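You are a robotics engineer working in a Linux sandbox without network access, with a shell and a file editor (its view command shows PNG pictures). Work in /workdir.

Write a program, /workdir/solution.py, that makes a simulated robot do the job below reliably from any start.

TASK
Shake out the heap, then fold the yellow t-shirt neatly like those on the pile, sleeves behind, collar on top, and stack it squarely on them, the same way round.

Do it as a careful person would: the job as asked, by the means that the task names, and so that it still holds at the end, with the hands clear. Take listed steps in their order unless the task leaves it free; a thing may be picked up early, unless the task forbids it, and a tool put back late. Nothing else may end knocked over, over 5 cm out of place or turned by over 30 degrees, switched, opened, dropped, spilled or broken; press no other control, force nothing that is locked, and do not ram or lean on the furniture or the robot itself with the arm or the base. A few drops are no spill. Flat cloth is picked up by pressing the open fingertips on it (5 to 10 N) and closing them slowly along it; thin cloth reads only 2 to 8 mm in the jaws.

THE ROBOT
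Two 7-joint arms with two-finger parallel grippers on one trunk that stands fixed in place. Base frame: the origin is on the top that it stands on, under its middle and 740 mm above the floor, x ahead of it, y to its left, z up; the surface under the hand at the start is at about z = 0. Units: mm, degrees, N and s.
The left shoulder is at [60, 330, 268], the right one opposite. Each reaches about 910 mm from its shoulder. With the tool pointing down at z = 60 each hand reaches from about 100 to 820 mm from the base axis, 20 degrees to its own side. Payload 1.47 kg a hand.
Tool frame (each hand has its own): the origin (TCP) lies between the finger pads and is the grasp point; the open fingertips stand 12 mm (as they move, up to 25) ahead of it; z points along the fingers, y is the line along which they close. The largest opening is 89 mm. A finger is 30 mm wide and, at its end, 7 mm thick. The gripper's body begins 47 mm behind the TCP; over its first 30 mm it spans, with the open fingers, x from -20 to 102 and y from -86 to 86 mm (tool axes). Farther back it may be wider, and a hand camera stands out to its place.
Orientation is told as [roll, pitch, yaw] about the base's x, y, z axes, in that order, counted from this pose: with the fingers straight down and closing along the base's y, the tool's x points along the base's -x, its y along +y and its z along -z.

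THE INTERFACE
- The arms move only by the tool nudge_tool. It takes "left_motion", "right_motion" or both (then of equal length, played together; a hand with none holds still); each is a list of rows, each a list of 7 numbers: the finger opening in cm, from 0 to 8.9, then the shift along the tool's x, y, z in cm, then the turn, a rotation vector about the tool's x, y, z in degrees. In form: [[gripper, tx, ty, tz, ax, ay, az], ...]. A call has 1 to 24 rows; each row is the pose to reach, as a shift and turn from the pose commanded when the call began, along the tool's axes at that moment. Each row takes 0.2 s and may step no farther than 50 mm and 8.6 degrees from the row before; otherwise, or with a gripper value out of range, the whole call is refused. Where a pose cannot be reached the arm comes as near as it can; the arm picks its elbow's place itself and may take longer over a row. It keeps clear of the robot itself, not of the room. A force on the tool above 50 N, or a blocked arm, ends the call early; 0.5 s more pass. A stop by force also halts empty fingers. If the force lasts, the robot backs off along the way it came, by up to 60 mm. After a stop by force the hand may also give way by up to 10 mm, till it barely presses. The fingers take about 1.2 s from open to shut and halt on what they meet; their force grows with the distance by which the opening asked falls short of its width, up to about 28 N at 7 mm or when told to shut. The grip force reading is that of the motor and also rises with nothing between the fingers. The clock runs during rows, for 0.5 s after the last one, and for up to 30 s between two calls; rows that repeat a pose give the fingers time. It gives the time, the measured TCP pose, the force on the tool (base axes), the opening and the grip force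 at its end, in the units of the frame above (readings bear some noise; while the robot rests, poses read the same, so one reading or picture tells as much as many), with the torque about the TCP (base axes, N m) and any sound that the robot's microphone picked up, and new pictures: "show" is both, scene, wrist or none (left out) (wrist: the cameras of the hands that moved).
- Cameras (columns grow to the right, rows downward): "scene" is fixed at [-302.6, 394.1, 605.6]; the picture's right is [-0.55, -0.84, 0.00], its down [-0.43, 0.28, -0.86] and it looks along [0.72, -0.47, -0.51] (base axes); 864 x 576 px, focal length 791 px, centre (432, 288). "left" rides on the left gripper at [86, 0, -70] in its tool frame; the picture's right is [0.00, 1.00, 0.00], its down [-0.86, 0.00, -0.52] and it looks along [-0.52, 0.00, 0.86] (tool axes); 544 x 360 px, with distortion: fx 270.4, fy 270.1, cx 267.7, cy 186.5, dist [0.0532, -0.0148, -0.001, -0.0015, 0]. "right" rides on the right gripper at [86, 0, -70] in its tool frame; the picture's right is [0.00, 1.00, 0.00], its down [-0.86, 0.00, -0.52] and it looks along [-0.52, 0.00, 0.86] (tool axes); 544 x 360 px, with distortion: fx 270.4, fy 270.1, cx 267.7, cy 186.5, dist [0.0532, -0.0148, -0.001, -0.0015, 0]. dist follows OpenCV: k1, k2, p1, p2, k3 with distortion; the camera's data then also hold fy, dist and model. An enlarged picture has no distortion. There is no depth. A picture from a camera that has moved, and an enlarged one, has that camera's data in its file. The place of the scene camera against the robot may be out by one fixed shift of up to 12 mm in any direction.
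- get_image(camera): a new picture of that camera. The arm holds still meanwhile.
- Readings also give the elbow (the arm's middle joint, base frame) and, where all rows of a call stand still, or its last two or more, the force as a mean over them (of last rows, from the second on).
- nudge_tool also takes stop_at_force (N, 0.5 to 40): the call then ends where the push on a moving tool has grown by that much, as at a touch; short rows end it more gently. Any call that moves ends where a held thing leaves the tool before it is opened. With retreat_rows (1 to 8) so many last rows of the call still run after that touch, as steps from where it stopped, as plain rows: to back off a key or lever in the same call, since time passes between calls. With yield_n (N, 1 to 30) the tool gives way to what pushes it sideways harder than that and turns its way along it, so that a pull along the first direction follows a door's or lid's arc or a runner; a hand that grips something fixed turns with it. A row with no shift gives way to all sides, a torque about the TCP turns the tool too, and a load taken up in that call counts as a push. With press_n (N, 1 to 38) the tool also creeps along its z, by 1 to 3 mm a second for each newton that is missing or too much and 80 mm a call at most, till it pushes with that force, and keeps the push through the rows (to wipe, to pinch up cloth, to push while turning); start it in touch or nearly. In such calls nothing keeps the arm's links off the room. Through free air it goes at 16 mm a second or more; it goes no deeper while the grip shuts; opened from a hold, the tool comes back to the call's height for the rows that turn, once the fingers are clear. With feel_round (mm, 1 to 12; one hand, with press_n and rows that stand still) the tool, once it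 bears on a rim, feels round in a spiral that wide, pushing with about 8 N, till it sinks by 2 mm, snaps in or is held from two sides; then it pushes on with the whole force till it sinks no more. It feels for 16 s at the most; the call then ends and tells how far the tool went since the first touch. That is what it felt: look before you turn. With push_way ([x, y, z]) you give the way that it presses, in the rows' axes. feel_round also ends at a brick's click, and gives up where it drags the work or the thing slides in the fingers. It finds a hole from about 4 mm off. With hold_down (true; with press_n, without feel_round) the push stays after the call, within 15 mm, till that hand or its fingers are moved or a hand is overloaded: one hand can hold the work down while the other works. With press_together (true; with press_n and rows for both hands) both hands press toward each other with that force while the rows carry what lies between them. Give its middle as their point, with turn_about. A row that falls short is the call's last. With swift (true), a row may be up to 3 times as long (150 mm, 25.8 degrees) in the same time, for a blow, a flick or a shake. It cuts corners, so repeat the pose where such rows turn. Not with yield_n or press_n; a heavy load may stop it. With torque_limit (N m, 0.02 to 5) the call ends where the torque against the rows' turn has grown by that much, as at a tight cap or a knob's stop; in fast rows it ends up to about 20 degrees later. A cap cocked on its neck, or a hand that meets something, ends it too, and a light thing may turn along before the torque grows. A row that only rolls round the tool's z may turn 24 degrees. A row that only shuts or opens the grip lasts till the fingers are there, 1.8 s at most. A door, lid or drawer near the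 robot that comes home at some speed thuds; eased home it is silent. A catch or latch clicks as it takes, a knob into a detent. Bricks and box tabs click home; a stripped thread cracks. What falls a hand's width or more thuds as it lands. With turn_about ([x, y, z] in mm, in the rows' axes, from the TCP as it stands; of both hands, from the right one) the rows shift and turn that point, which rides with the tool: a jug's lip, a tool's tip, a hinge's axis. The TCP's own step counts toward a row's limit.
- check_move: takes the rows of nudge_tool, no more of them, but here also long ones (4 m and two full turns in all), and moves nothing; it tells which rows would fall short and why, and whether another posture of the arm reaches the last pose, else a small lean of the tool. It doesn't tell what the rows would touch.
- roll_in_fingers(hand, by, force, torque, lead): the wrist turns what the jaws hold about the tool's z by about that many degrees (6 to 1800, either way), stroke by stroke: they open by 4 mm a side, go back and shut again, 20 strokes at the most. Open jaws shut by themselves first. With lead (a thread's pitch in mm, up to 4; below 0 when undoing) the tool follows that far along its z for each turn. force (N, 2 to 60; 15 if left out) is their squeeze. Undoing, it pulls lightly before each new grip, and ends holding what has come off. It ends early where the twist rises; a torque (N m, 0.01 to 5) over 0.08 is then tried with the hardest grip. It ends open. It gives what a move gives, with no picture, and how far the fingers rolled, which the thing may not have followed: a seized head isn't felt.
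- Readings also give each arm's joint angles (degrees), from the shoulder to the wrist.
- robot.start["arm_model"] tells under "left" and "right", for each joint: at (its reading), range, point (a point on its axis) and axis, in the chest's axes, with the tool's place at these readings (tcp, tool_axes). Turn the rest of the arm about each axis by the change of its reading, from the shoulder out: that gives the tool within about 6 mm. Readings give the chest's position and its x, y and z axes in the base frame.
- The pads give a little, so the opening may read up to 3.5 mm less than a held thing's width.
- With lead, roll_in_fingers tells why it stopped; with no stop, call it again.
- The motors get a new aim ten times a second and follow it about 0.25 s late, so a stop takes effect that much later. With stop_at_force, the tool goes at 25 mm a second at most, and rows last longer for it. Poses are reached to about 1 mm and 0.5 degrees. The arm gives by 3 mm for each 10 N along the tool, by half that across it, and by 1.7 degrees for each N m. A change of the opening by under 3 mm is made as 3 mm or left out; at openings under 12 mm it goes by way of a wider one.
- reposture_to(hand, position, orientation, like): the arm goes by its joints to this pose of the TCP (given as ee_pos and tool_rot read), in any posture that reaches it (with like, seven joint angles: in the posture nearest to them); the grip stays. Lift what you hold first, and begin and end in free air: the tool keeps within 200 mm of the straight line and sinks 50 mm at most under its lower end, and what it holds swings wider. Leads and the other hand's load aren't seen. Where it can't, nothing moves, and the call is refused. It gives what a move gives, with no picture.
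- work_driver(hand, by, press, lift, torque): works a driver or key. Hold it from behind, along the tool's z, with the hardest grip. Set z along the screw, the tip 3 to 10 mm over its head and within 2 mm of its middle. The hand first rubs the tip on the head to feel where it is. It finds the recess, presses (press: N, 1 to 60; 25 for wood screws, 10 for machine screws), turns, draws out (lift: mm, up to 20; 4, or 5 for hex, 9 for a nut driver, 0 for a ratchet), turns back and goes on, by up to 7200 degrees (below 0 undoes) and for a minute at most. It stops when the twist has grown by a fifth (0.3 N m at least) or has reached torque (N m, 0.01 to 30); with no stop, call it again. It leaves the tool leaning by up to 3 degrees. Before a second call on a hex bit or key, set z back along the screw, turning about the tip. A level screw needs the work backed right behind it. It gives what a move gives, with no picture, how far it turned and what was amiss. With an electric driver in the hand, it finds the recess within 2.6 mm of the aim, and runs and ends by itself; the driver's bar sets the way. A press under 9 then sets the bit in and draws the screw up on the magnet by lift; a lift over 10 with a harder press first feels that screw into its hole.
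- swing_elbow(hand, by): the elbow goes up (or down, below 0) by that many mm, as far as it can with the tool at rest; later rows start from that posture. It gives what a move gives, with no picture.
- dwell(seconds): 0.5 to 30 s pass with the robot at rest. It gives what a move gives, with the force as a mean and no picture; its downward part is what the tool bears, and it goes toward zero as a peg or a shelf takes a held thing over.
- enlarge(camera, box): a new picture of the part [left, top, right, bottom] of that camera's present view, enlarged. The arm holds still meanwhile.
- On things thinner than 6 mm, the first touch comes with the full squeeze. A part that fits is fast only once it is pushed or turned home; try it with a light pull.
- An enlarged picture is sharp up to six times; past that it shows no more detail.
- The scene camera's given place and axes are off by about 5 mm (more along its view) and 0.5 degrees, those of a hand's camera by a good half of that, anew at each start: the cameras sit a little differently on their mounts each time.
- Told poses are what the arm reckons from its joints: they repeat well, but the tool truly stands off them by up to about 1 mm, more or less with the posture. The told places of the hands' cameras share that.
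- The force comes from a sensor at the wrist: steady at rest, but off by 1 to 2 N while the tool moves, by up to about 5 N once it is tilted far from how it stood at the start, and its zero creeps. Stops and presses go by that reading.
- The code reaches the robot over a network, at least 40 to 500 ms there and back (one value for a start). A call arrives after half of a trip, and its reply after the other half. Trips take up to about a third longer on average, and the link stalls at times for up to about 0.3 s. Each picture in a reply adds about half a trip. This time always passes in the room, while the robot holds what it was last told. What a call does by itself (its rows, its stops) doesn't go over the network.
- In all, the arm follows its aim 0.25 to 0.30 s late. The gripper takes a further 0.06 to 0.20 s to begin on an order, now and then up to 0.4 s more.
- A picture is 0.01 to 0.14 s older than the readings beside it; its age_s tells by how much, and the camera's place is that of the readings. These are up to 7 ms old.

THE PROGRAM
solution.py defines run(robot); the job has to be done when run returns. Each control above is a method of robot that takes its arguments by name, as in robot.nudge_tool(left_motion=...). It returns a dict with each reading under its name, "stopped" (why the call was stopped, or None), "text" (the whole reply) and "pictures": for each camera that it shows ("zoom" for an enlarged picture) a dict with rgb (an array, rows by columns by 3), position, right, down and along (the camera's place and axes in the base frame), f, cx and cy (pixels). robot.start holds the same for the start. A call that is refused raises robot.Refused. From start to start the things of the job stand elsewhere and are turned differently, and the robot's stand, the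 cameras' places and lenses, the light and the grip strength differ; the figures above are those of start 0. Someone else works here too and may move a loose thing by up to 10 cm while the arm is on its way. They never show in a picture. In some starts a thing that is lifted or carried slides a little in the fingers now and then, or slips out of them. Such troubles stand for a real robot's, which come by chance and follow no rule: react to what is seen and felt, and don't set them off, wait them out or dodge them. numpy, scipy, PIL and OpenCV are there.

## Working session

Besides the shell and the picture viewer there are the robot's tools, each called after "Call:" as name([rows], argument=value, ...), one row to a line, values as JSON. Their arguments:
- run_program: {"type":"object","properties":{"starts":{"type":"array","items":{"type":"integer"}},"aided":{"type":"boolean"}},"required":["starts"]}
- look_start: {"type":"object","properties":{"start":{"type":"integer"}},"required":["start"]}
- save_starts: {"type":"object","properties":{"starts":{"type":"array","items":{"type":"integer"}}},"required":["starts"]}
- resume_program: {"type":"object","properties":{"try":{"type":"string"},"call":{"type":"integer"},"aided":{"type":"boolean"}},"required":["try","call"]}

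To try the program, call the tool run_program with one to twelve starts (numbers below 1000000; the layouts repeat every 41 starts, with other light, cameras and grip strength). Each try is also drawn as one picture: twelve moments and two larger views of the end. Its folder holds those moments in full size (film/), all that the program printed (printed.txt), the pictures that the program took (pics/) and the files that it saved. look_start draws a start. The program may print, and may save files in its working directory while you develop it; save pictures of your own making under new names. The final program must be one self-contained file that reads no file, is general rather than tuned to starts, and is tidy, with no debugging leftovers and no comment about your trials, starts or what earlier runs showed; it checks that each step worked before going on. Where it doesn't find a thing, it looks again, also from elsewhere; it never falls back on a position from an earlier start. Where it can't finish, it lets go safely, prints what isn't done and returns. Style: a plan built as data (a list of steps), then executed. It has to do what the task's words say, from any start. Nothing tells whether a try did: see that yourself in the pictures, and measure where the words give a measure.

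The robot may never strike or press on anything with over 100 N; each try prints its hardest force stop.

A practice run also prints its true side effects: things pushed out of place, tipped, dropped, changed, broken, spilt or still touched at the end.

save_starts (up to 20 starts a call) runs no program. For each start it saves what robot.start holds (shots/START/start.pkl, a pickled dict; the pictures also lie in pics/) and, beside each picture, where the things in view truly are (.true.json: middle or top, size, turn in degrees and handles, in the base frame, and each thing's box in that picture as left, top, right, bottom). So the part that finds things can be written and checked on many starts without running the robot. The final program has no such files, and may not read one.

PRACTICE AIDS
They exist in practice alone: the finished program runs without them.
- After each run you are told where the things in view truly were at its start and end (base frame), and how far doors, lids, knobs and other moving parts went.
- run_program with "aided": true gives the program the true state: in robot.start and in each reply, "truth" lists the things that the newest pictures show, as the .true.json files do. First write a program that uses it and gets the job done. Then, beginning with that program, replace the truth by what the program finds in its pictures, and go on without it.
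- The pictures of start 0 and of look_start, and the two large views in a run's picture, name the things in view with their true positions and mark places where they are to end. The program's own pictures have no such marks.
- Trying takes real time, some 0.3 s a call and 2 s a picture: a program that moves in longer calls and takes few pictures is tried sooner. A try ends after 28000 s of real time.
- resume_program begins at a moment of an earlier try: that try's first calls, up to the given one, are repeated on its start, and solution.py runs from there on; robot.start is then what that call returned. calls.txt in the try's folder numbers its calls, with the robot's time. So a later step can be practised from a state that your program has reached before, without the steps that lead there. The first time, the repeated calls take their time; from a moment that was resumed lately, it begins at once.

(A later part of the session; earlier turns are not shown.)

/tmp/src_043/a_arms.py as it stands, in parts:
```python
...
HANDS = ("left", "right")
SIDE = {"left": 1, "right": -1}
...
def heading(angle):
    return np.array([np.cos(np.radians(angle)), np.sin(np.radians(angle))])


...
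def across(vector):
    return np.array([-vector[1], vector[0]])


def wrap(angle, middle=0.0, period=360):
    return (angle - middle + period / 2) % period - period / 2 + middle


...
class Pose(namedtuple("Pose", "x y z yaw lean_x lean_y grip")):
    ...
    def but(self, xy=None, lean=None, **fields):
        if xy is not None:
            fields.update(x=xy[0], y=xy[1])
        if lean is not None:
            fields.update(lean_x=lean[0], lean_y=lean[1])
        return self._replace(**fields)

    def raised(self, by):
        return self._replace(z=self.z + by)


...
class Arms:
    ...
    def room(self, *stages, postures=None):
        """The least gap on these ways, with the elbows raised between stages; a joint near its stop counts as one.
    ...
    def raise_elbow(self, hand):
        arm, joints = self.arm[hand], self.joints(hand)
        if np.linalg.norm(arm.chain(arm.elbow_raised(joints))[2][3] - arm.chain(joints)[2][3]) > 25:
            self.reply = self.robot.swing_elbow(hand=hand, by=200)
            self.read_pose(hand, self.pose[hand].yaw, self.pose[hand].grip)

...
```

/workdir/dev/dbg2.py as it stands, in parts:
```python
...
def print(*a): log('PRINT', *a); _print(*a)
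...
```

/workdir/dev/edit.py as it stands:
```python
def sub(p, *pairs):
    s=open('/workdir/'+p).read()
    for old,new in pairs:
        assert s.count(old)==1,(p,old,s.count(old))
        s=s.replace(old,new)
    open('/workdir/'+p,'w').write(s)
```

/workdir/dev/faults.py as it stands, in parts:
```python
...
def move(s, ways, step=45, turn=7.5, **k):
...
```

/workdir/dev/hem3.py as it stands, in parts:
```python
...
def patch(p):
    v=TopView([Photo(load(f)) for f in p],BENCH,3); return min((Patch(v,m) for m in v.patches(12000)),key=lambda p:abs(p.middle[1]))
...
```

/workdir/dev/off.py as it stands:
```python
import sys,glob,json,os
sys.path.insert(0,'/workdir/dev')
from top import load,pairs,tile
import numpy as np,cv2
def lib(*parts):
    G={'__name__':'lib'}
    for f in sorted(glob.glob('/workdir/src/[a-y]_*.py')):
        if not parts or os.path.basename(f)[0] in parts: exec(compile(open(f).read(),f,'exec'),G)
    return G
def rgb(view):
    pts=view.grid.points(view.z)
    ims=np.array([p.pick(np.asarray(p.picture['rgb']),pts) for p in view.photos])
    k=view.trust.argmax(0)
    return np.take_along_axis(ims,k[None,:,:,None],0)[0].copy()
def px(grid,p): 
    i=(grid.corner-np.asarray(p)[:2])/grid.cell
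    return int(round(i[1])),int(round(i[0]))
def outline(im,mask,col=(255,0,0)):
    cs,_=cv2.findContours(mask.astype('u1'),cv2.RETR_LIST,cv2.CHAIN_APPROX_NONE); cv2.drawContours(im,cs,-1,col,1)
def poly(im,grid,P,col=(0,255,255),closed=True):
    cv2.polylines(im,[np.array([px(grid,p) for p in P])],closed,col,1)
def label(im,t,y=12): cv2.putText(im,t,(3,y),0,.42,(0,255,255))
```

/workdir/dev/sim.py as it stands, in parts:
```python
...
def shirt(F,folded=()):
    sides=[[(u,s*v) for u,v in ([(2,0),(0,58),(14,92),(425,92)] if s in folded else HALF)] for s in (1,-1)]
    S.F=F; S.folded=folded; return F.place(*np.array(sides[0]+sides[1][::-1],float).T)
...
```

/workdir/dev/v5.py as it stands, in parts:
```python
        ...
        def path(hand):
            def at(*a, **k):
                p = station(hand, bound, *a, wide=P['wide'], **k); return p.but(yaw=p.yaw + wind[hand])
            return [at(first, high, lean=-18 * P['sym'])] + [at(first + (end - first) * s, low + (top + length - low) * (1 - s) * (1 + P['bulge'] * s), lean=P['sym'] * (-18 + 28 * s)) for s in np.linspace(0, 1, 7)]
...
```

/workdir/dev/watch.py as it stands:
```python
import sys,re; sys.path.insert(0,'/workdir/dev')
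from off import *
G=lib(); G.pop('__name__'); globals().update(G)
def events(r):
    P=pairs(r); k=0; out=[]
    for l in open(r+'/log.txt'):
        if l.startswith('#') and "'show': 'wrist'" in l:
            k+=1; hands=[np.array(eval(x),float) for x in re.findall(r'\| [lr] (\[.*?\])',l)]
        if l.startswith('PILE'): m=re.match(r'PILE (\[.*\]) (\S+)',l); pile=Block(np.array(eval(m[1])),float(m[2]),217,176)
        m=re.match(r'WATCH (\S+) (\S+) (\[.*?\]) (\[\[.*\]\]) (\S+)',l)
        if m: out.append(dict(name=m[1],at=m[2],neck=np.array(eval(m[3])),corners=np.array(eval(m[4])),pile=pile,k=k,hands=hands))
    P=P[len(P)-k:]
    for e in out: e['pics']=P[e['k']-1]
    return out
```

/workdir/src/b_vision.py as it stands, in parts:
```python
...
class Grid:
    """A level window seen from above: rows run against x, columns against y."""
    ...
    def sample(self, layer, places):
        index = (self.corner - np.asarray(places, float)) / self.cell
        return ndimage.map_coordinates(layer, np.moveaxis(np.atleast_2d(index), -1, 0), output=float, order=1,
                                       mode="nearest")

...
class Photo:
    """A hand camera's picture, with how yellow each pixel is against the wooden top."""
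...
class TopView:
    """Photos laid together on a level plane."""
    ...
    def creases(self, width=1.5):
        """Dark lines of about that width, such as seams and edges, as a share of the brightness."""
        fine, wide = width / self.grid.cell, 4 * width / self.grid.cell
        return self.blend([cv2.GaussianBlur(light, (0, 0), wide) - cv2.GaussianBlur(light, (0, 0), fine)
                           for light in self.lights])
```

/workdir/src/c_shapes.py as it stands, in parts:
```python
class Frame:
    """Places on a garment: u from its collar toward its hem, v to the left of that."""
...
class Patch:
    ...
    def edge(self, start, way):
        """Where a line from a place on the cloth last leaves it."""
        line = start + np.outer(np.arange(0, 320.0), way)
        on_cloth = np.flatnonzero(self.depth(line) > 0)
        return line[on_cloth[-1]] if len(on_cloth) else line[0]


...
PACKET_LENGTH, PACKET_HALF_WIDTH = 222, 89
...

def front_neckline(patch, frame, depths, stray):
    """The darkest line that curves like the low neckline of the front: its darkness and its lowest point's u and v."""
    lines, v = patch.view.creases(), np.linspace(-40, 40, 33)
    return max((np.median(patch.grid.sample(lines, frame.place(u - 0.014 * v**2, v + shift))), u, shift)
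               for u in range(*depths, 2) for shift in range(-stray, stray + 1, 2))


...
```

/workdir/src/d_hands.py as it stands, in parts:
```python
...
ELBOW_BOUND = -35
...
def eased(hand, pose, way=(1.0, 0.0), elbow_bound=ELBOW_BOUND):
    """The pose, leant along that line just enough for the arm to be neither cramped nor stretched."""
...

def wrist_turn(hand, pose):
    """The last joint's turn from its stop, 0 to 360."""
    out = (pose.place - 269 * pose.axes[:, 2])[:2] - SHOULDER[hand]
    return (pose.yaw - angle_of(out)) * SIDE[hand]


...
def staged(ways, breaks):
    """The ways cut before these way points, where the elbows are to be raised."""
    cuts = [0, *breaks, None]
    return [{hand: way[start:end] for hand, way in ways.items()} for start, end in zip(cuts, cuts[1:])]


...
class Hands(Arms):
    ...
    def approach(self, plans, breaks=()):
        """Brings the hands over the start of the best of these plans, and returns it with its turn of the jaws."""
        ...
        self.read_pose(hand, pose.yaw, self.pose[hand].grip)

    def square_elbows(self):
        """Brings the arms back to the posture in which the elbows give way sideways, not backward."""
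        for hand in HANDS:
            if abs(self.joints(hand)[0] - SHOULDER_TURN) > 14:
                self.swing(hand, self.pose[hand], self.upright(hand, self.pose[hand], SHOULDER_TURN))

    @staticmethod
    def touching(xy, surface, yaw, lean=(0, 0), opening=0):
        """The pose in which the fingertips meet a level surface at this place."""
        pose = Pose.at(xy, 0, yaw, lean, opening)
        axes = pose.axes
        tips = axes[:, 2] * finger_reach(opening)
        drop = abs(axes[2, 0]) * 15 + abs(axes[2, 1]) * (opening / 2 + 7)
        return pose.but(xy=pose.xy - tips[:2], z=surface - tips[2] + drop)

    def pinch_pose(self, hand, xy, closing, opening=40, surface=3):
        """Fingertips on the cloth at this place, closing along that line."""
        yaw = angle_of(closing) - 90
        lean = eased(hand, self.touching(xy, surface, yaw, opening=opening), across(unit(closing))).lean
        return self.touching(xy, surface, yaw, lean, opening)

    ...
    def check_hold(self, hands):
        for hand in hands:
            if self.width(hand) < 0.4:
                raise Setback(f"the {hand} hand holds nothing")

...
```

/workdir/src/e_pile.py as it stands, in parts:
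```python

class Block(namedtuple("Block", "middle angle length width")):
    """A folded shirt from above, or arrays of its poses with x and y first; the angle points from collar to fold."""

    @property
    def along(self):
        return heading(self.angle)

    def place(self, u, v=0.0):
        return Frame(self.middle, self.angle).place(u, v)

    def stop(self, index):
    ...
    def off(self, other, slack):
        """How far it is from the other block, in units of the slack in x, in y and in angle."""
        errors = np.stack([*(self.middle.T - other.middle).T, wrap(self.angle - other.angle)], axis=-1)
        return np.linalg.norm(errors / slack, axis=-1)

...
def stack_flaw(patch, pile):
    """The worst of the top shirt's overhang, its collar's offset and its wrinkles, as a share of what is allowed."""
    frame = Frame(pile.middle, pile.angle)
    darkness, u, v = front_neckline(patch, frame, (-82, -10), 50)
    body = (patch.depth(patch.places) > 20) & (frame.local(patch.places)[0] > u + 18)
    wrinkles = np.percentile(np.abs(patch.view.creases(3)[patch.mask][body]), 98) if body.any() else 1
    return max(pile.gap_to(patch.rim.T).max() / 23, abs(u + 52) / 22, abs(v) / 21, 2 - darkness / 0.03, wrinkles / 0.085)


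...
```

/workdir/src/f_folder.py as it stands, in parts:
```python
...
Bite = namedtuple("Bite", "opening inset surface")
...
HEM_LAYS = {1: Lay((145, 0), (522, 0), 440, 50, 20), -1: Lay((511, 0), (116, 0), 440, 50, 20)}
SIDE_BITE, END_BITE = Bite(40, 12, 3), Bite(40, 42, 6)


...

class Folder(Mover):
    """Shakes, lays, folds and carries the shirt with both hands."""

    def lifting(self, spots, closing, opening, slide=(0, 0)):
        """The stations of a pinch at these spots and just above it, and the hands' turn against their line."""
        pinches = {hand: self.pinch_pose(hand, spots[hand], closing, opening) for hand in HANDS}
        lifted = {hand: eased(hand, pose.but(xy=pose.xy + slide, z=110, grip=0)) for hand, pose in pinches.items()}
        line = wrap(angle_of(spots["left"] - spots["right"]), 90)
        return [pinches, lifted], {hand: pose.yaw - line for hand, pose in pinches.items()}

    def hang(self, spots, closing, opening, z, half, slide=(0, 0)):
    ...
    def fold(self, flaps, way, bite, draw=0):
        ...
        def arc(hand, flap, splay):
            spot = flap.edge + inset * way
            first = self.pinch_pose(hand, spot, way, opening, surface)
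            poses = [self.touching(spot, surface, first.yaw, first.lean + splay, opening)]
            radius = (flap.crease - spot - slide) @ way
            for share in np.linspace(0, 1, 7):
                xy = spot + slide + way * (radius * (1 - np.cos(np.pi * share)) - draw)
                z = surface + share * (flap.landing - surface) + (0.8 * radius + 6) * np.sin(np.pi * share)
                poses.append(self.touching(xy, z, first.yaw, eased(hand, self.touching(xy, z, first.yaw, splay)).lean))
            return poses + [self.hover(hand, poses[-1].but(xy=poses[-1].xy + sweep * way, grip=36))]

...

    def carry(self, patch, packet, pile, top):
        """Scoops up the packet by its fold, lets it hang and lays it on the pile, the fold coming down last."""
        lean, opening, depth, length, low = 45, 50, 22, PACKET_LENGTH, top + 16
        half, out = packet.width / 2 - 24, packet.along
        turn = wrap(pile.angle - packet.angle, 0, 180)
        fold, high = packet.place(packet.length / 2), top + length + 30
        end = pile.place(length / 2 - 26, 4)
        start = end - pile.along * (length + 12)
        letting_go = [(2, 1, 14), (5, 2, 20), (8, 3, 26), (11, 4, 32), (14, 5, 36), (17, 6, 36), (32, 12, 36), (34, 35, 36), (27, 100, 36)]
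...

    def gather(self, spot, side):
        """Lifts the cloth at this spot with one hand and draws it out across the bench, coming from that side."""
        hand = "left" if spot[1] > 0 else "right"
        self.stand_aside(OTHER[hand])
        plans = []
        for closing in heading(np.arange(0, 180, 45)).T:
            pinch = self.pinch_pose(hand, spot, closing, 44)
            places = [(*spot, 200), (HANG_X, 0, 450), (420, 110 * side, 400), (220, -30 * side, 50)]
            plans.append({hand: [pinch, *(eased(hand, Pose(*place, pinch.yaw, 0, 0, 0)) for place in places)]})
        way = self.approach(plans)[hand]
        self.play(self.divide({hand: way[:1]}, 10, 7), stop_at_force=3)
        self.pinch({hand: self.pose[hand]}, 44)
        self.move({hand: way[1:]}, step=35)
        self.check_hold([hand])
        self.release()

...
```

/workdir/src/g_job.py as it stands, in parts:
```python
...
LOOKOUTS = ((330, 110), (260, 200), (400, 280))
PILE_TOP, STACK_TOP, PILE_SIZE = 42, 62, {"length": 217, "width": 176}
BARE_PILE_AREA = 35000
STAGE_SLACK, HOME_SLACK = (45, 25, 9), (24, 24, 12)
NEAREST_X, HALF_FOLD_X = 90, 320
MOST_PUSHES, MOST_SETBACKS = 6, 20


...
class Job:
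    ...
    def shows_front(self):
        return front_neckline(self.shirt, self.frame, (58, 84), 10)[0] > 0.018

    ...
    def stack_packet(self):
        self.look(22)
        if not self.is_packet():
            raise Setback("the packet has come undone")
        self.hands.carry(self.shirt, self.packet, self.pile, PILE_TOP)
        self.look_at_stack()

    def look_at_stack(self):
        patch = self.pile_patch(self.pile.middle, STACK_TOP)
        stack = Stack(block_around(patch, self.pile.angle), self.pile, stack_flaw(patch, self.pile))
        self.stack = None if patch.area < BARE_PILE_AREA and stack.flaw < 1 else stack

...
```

View /workdir/pics/a.jpg

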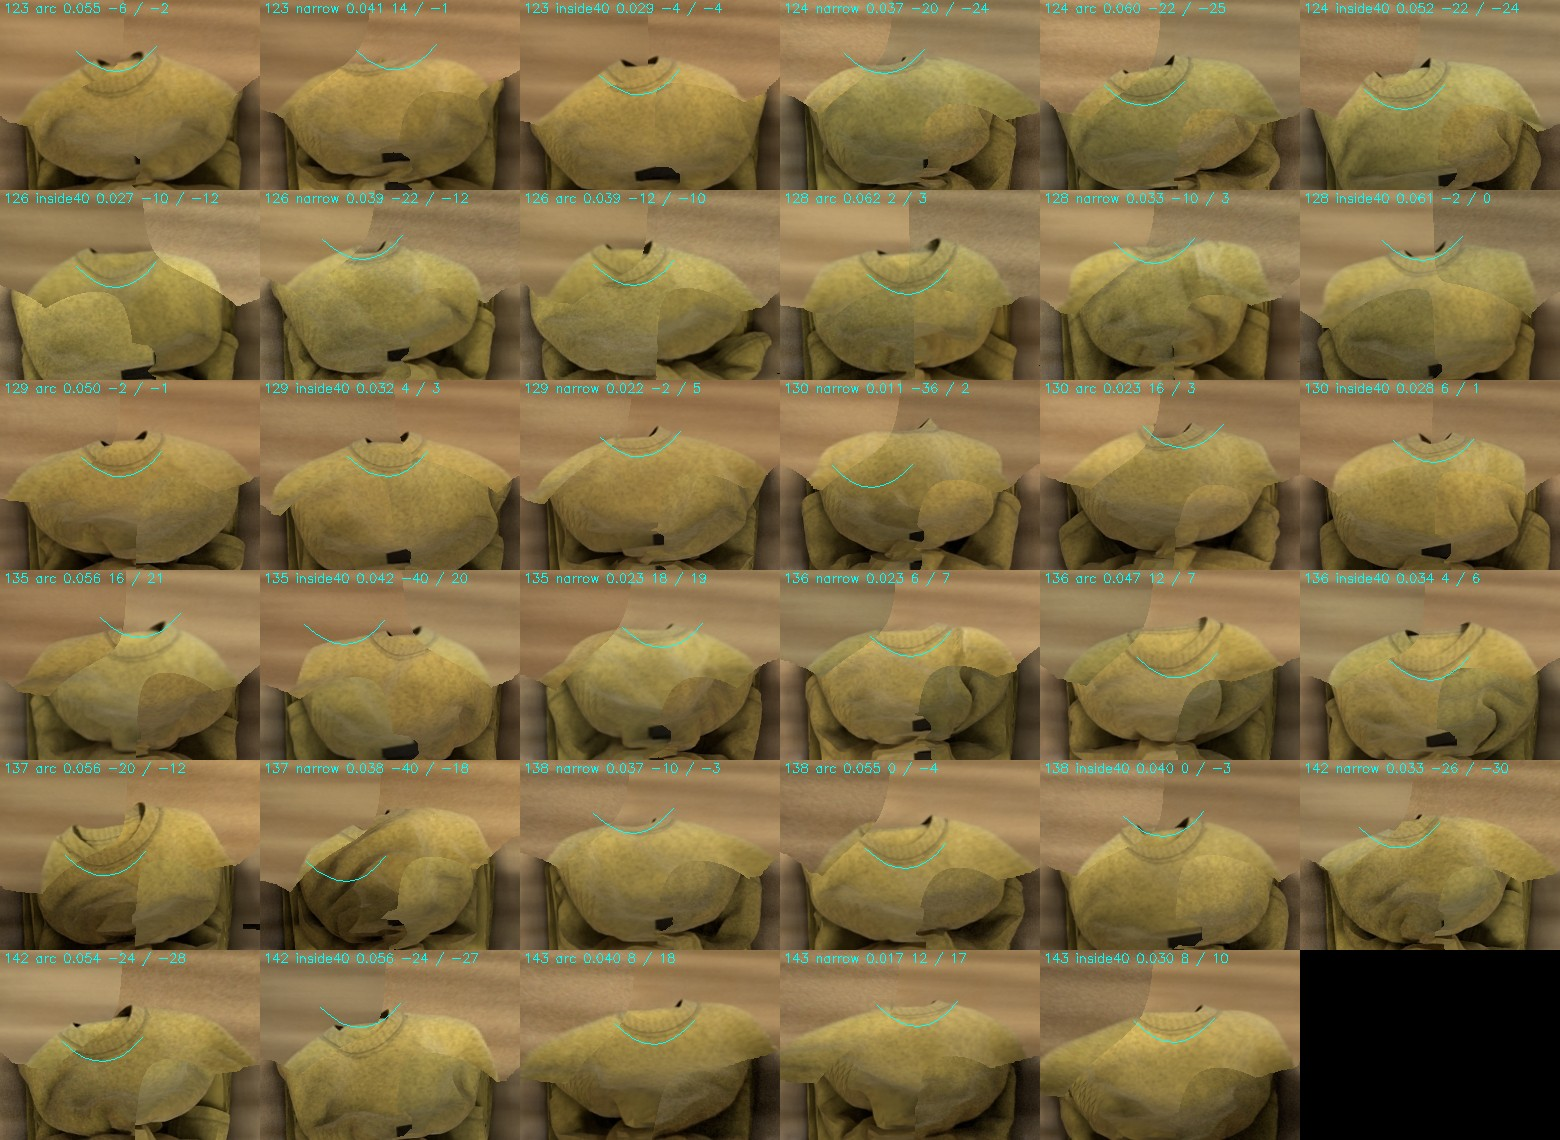

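```bash
cd /workdir; cat > /tmp/w.py <<'EOF'
import sys; sys.path.insert(0,'/workdir/dev')
from watch import *
R=[]
for r in sorted(glob.glob('runs/046_*')):
    E=[e for e in events(r) if e['at']=='end' and e['name'] not in('left','right')][:3]
    n=np.mean([e['neck'] for e in E],0); c=np.mean([e['corners'] for e in E],0); h=c[:2][np.argsort(c[:2,1])]
    R.append([n[1],h[:,1].mean(),h[1,0]-h[0,0],c[2:,1].mean()]); print(r[-3:],n.round(),h.round().tolist())
R=np.array(R); print(np.corrcoef(R.T)[0].round(2),np.polyfit(R[:,0],R[:,1],1),np.polyfit(R[:,0],R[:,2],1))
EOF
python /tmp/w.py; python dev/lateral.py runs/04[1-6]_* | grep ' A ' | grep -v start125 | python -c "
import sys,re,numpy as np
R=np.array([[float(x) for x in re.search(r'du +(\S+) neck before +(\S+) +(\S+) pred +(\S+) after +(\S+) \((\S+), (\S+)\)',l).groups()] for l in sys.stdin])
X=np.c_[R[:,0],R[:,2],R[:,5]-R[:,6],np.ones(len(R))]; c=np.linalg.lstsq(X,R[:,4],rcond=None)[0]; print(c.round(2),np.std(X@c-R[:,4]),R[:,4].std())"
```

```text
123 [-115.    7.   42.] [[-41.0, -44.0], [-46.0, 53.0]]
124 [-115.  -24.   40.] [[-54.0, -70.0], [-49.0, 60.0]]
126 [-124.  -12.   36.] [[-43.0, -53.0], [-32.0, 70.0]]
128 [-109.    6.   43.] [[-61.0, -43.0], [-55.0, 54.0]]
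129 [-120.    3.   36.] [[-41.0, -35.0], [-32.0, 59.0]]
130 [-125.    0.   23.] [[-56.0, -62.0], [-56.0, 79.0]]
135 [-121.   21.   41.] [[-72.0, -51.0], [-57.0, 47.0]]
136 [-112.    6.   43.] [[-63.0, -58.0], [-57.0, 39.0]]
137 [-100.   -5.   43.] [[-37.0, -35.0], [-45.0, 38.0]]
138 [-116.   -4.   38.] [[-60.0, -45.0], [-61.0, 68.0]]
142 [-112.  -30.   41.] [[-57.0, -59.0], [-33.0, 39.0]]
143 [-121.   21.   37.] [[-40.0, -67.0], [-59.0, 44.0]]
[ 1.    0.04 -0.46  0.07] [0.02001319 1.19484275] [-0.33661375  3.31525074]
[-1.11  1.87  1.96 -0.55] 12.145740293970531 17.343848296269417
```

```bash
cd /workdir; ls dev old
```

```text
dev:
aid1.py
base0.py
build.sh
calib.py
calib2.py
calib3.py
chroma.py
corners.py
crumples.py
dbg.py
dbg2.py
e1.py
e2.py
e3.py
e4.py
e5.py
e6.py
e7.py
e_pinch.py
edges.py
edit.py
ends.py
faces.py
faces2.py
fake.py
faults.py
hem1.py
hem2.py
hem3.py
hemview.py
kin.py
lane.py
lateral.py
looks.py
off.py
only_pile.py
ortho.py
p1.py
pilecases.sh
pilelog.sh
pv.py
rgbview.py
roomview.py
seq.py
sheet.py
sim.py
simall.sh
skew.py
stacks.py
stage.py
stagemap.py
strips.py
sv.py
t1.py
t2.py
t3.py
t4.py
top.py
trial.py
v1.py
v2.py
v3.py
v4.py
v5.py
walk.py
watch.py
why.py
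x1.py

old:
src_043
```

```bash
cd /workdir
cp -r src old/src_046; cat > /tmp/e.py <<'EOF'
from edit import sub
s=open('src/f_folder.py').read()
a=s.index('    def carry(self'); b=s.index('    def gather(self')
new='''    def carry(self, patch, packet, pile):
        """Scoops up the packet by its fold, lets it hang and lays it on the pile, the fold coming down last."""
        plans = [{hand: carrying(hand, patch, packet, pile, bound) for hand in HANDS}
                 for bound in (ELBOW_BOUND - 38, ELBOW_BOUND)]
        scoop, rise, hang, trial, lay, leave = staged(self.approach(plans, breaks=[4]), [1, 4, 5, 10, 17])
        outside = {hand: pose.but(xy=pose.xy + (SCOOP_BITE.inset + 12) * packet.along) for hand, [pose] in scoop.items()}
        self.move({hand: [pose.raised(60), pose.raised(20), pose] for hand, pose in outside.items()})
        self.move(scoop, step=10)
        self.move({hand: [pose.but(grip=0)] for hand, pose in self.pose.items()})
        self.check_hold(HANDS)
        self.move(rise, step=25)
        for hand in HANDS:
            self.raise_elbow(hand)
        self.lower(hang, trial, show="wrist")
        angle = CENTRING_TURN * self.collar_offset(pile)
        centred = [swung(ways, pile.place(CENTRING_PIVOT), angle) for ways in (hang, lay, leave)]
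        if self.room(*centred) > 0:
            hang, lay, leave = centred
        self.lower(hang, lay)
        self.move(leave, step=20)

    def lower(self, hang, ways, **options):
        """Lets the packet hang still, then follows the ways down."""
        self.check_hold(HANDS)
        self.move({hand: poses * 6 for hand, poses in hang.items()}, step=25)
        self.move(ways, step=25, **options)
        self.check_hold(HANDS)

    def collar_offset(self, pile):
        """How far to the left of the pile's middle the collar of the half-laid packet lies; 0 if it does not show."""
        grid = Grid(*(pile.middle[:, None] + [-170, 170]), 1.5)
        view = TopView([Photo(self.reply["pictures"][hand]) for hand in HANDS], grid, PILE_TOP + 13)
        darkness, _, offset = front_neckline(view, Frame(pile.middle, pile.angle), (-84, -24), 44)
        return offset if darkness > 0.025 else 0

'''
s=s[:a]+new+s[b:]
s=s.replace('''

class Folder(Mover):''','''

def carrying(hand, patch, packet, pile, elbow_bound):
    """One hand's way with the packet: scoop, rise, hang, a trial lay that shows the collar, the lay, and off."""
    side, out, half = SIDE[hand], packet.along, packet.width / 2 - 24
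    turn = wrap(pile.angle - packet.angle, 0, 180)
    fold, end = packet.place(packet.length / 2), pile.place(PACKET_LENGTH / 2 - 26, 4)
    start = end - pile.along * (PACKET_LENGTH + 12)
    low, high = PILE_TOP + 16, PILE_TOP + PACKET_LENGTH

    def at(middle, z, turned=turn, lean=0, grip=0):
        ahead = heading(packet.angle + turned)
        xy, yaw = middle + side * (half + 3) * across(ahead), packet.angle + turned - 90
        pose = touching(xy, z, yaw, lean * ahead + 5 * side * across(ahead), grip)
        return touching(xy, z, yaw, eased(hand, pose, elbow_bound=elbow_bound).lean, grip)

    opening, inset, surface = SCOOP_BITE
    under = patch.edge(packet.place(0, side * half), out) - out * (inset + opening / 2 * np.cos(np.radians(SCOOP_LEAN)))
    scoop = touching(under, surface, packet.angle - 90, SCOOP_LEAN * out + 5 * side * across(out), opening)
    rise = [at(fold - back * out, z, 0, lean) for back, z, lean in ((20, 45, SCOOP_LEAN), (40, 155, 30), (30, high + 30, 18))]
    lay = [at(start + (end - start) * share, low + (high - low) * (1 - share) * (1 + 0.3 * share))
           for share in np.linspace(0, 1, 7)]
    leave = [at(end + shift * pile.along, low + up, grip=grip) for shift, up, grip in LETTING_GO]
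    return [scoop, *rise, at(start, high + 30), *lay[:4], at(end - 58 * pile.along, low + 105), *lay, *leave]


def swung(ways, pivot, angle):
    """The ways turned about an upright axis."""
    turn = Frame((0, 0), angle).place
    return {hand: [pose.but(xy=pivot + turn(*(pose.xy - pivot)), lean=turn(*pose.lean), yaw=pose.yaw + angle) for pose in way]
            for hand, way in ways.items()}


class Folder(Mover):''')
s=s.replace("SIDE_BITE, END_BITE = Bite(40, 12, 3), Bite(40, 42, 6)\n","""SIDE_BITE, END_BITE, SCOOP_BITE, SCOOP_LEAN = Bite(40, 12, 3), Bite(40, 42, 6), Bite(50, 22, 2), 45
LETTING_GO = [(2, 1, 14), (5, 2, 20), (8, 3, 26), (11, 4, 32), (14, 5, 36), (17, 6, 36), (32, 12, 36), (34, 35, 36),
              (27, 100, 36)]
CENTRING_PIVOT, CENTRING_TURN = 160, 0.12
""")
s=s.replace('self.touching(','touching(')
open('src/f_folder.py','w').write(s)
s=open('src/d_hands.py').read()
a=s.index('    @staticmethod\n    def touching'); b=s.index('    def pinch_pose')
import textwrap
fn=textwrap.dedent(s[a:b]).replace('@staticmethod\n','')
s=s[:a]+s[b:]
s=s.replace('def wrist_turn(hand',fn+'\ndef wrist_turn(hand').replace('self.touching(','touching(')
open('src/d_hands.py','w').write(s)
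s=open('src/e_pile.py').read().replace('self.touching(','touching(').replace('front_neckline(patch, frame','front_neckline(patch.view, frame')
s=s.replace('''

class Block(''','''

PILE_TOP, STACK_TOP, PILE_SIZE = 42, 62, {"length": 217, "width": 176}


class Block(''',1)
open('src/e_pile.py','w').write(s)
sub('src/c_shapes.py',('def front_neckline(patch,','def front_neckline(view,'),('lines, v = patch.view.creases()','lines, v = view.creases()'),('np.median(patch.grid.sample(lines','np.median(view.grid.sample(lines'))
sub('src/g_job.py',('PILE_TOP, STACK_TOP, PILE_SIZE = 42, 62, {"length": 217, "width": 176}\n',''),('self.pile, PILE_TOP)\n        self.look_at_stack','self.pile)\n        self.look_at_stack'),('front_neckline(self.shirt,','front_neckline(self.shirt.view,'))
EOF
PYTHONPATH=dev python /tmp/e.py; grep -n "PILE_TOP, STACK" src/*; head -12 src/e_pile.py; grep -n "touching" src/*.py dev/dbg*.py dev/faults.py | cut -c1-120 | head -30; cat dev/v4.py
```

```text
src/e_pile.py:3:PILE_TOP, STACK_TOP, PILE_SIZE = 42, 62, {"length": 217, "width": 176}


PILE_TOP, STACK_TOP, PILE_SIZE = 42, 62, {"length": 217, "width": 176}


class Block(namedtuple("Block", "middle angle length width")):
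    """A folded shirt from above, or arrays of its poses with x and y first; the angle points from collar to fold."""

    @property
    def along(self):
        return heading(self.angle)

src/d_hands.py:33:def touching(xy, surface, yaw, lean=(0, 0), opening=0):
src/d_hands.py:169:        lean = eased(hand, touching(xy, surface, yaw, opening=opening), across(unit(closing))).lean
src/d_hands.py:170:        return touching(xy, surface, yaw, lean, opening)
src/e_pile.py:213:            return touching(stop.behind(face, gap), 2, stop.angle + face, lean, opening)
src/f_folder.py:50:        pose = touching(xy, z, yaw, lean * ahead + 5 * side * across(ahead), grip)
src/f_folder.py:51:        return touching(xy, z, yaw, eased(hand, pose, elbow_bound=elbow_bound).lean, grip)
src/f_folder.py:55:    scoop = touching(under, surface, packet.angle - 90, SCOOP_LEAN * out + 5 * side * across(out), op
src/f_folder.py:163:            poses = [touching(spot, surface, first.yaw, first.lean + splay, opening)]
src/f_folder.py:168:                poses.append(touching(xy, z, first.yaw, eased(hand, touching(xy, z, first.yaw, splay
MOST_SETBACKS = 2
```

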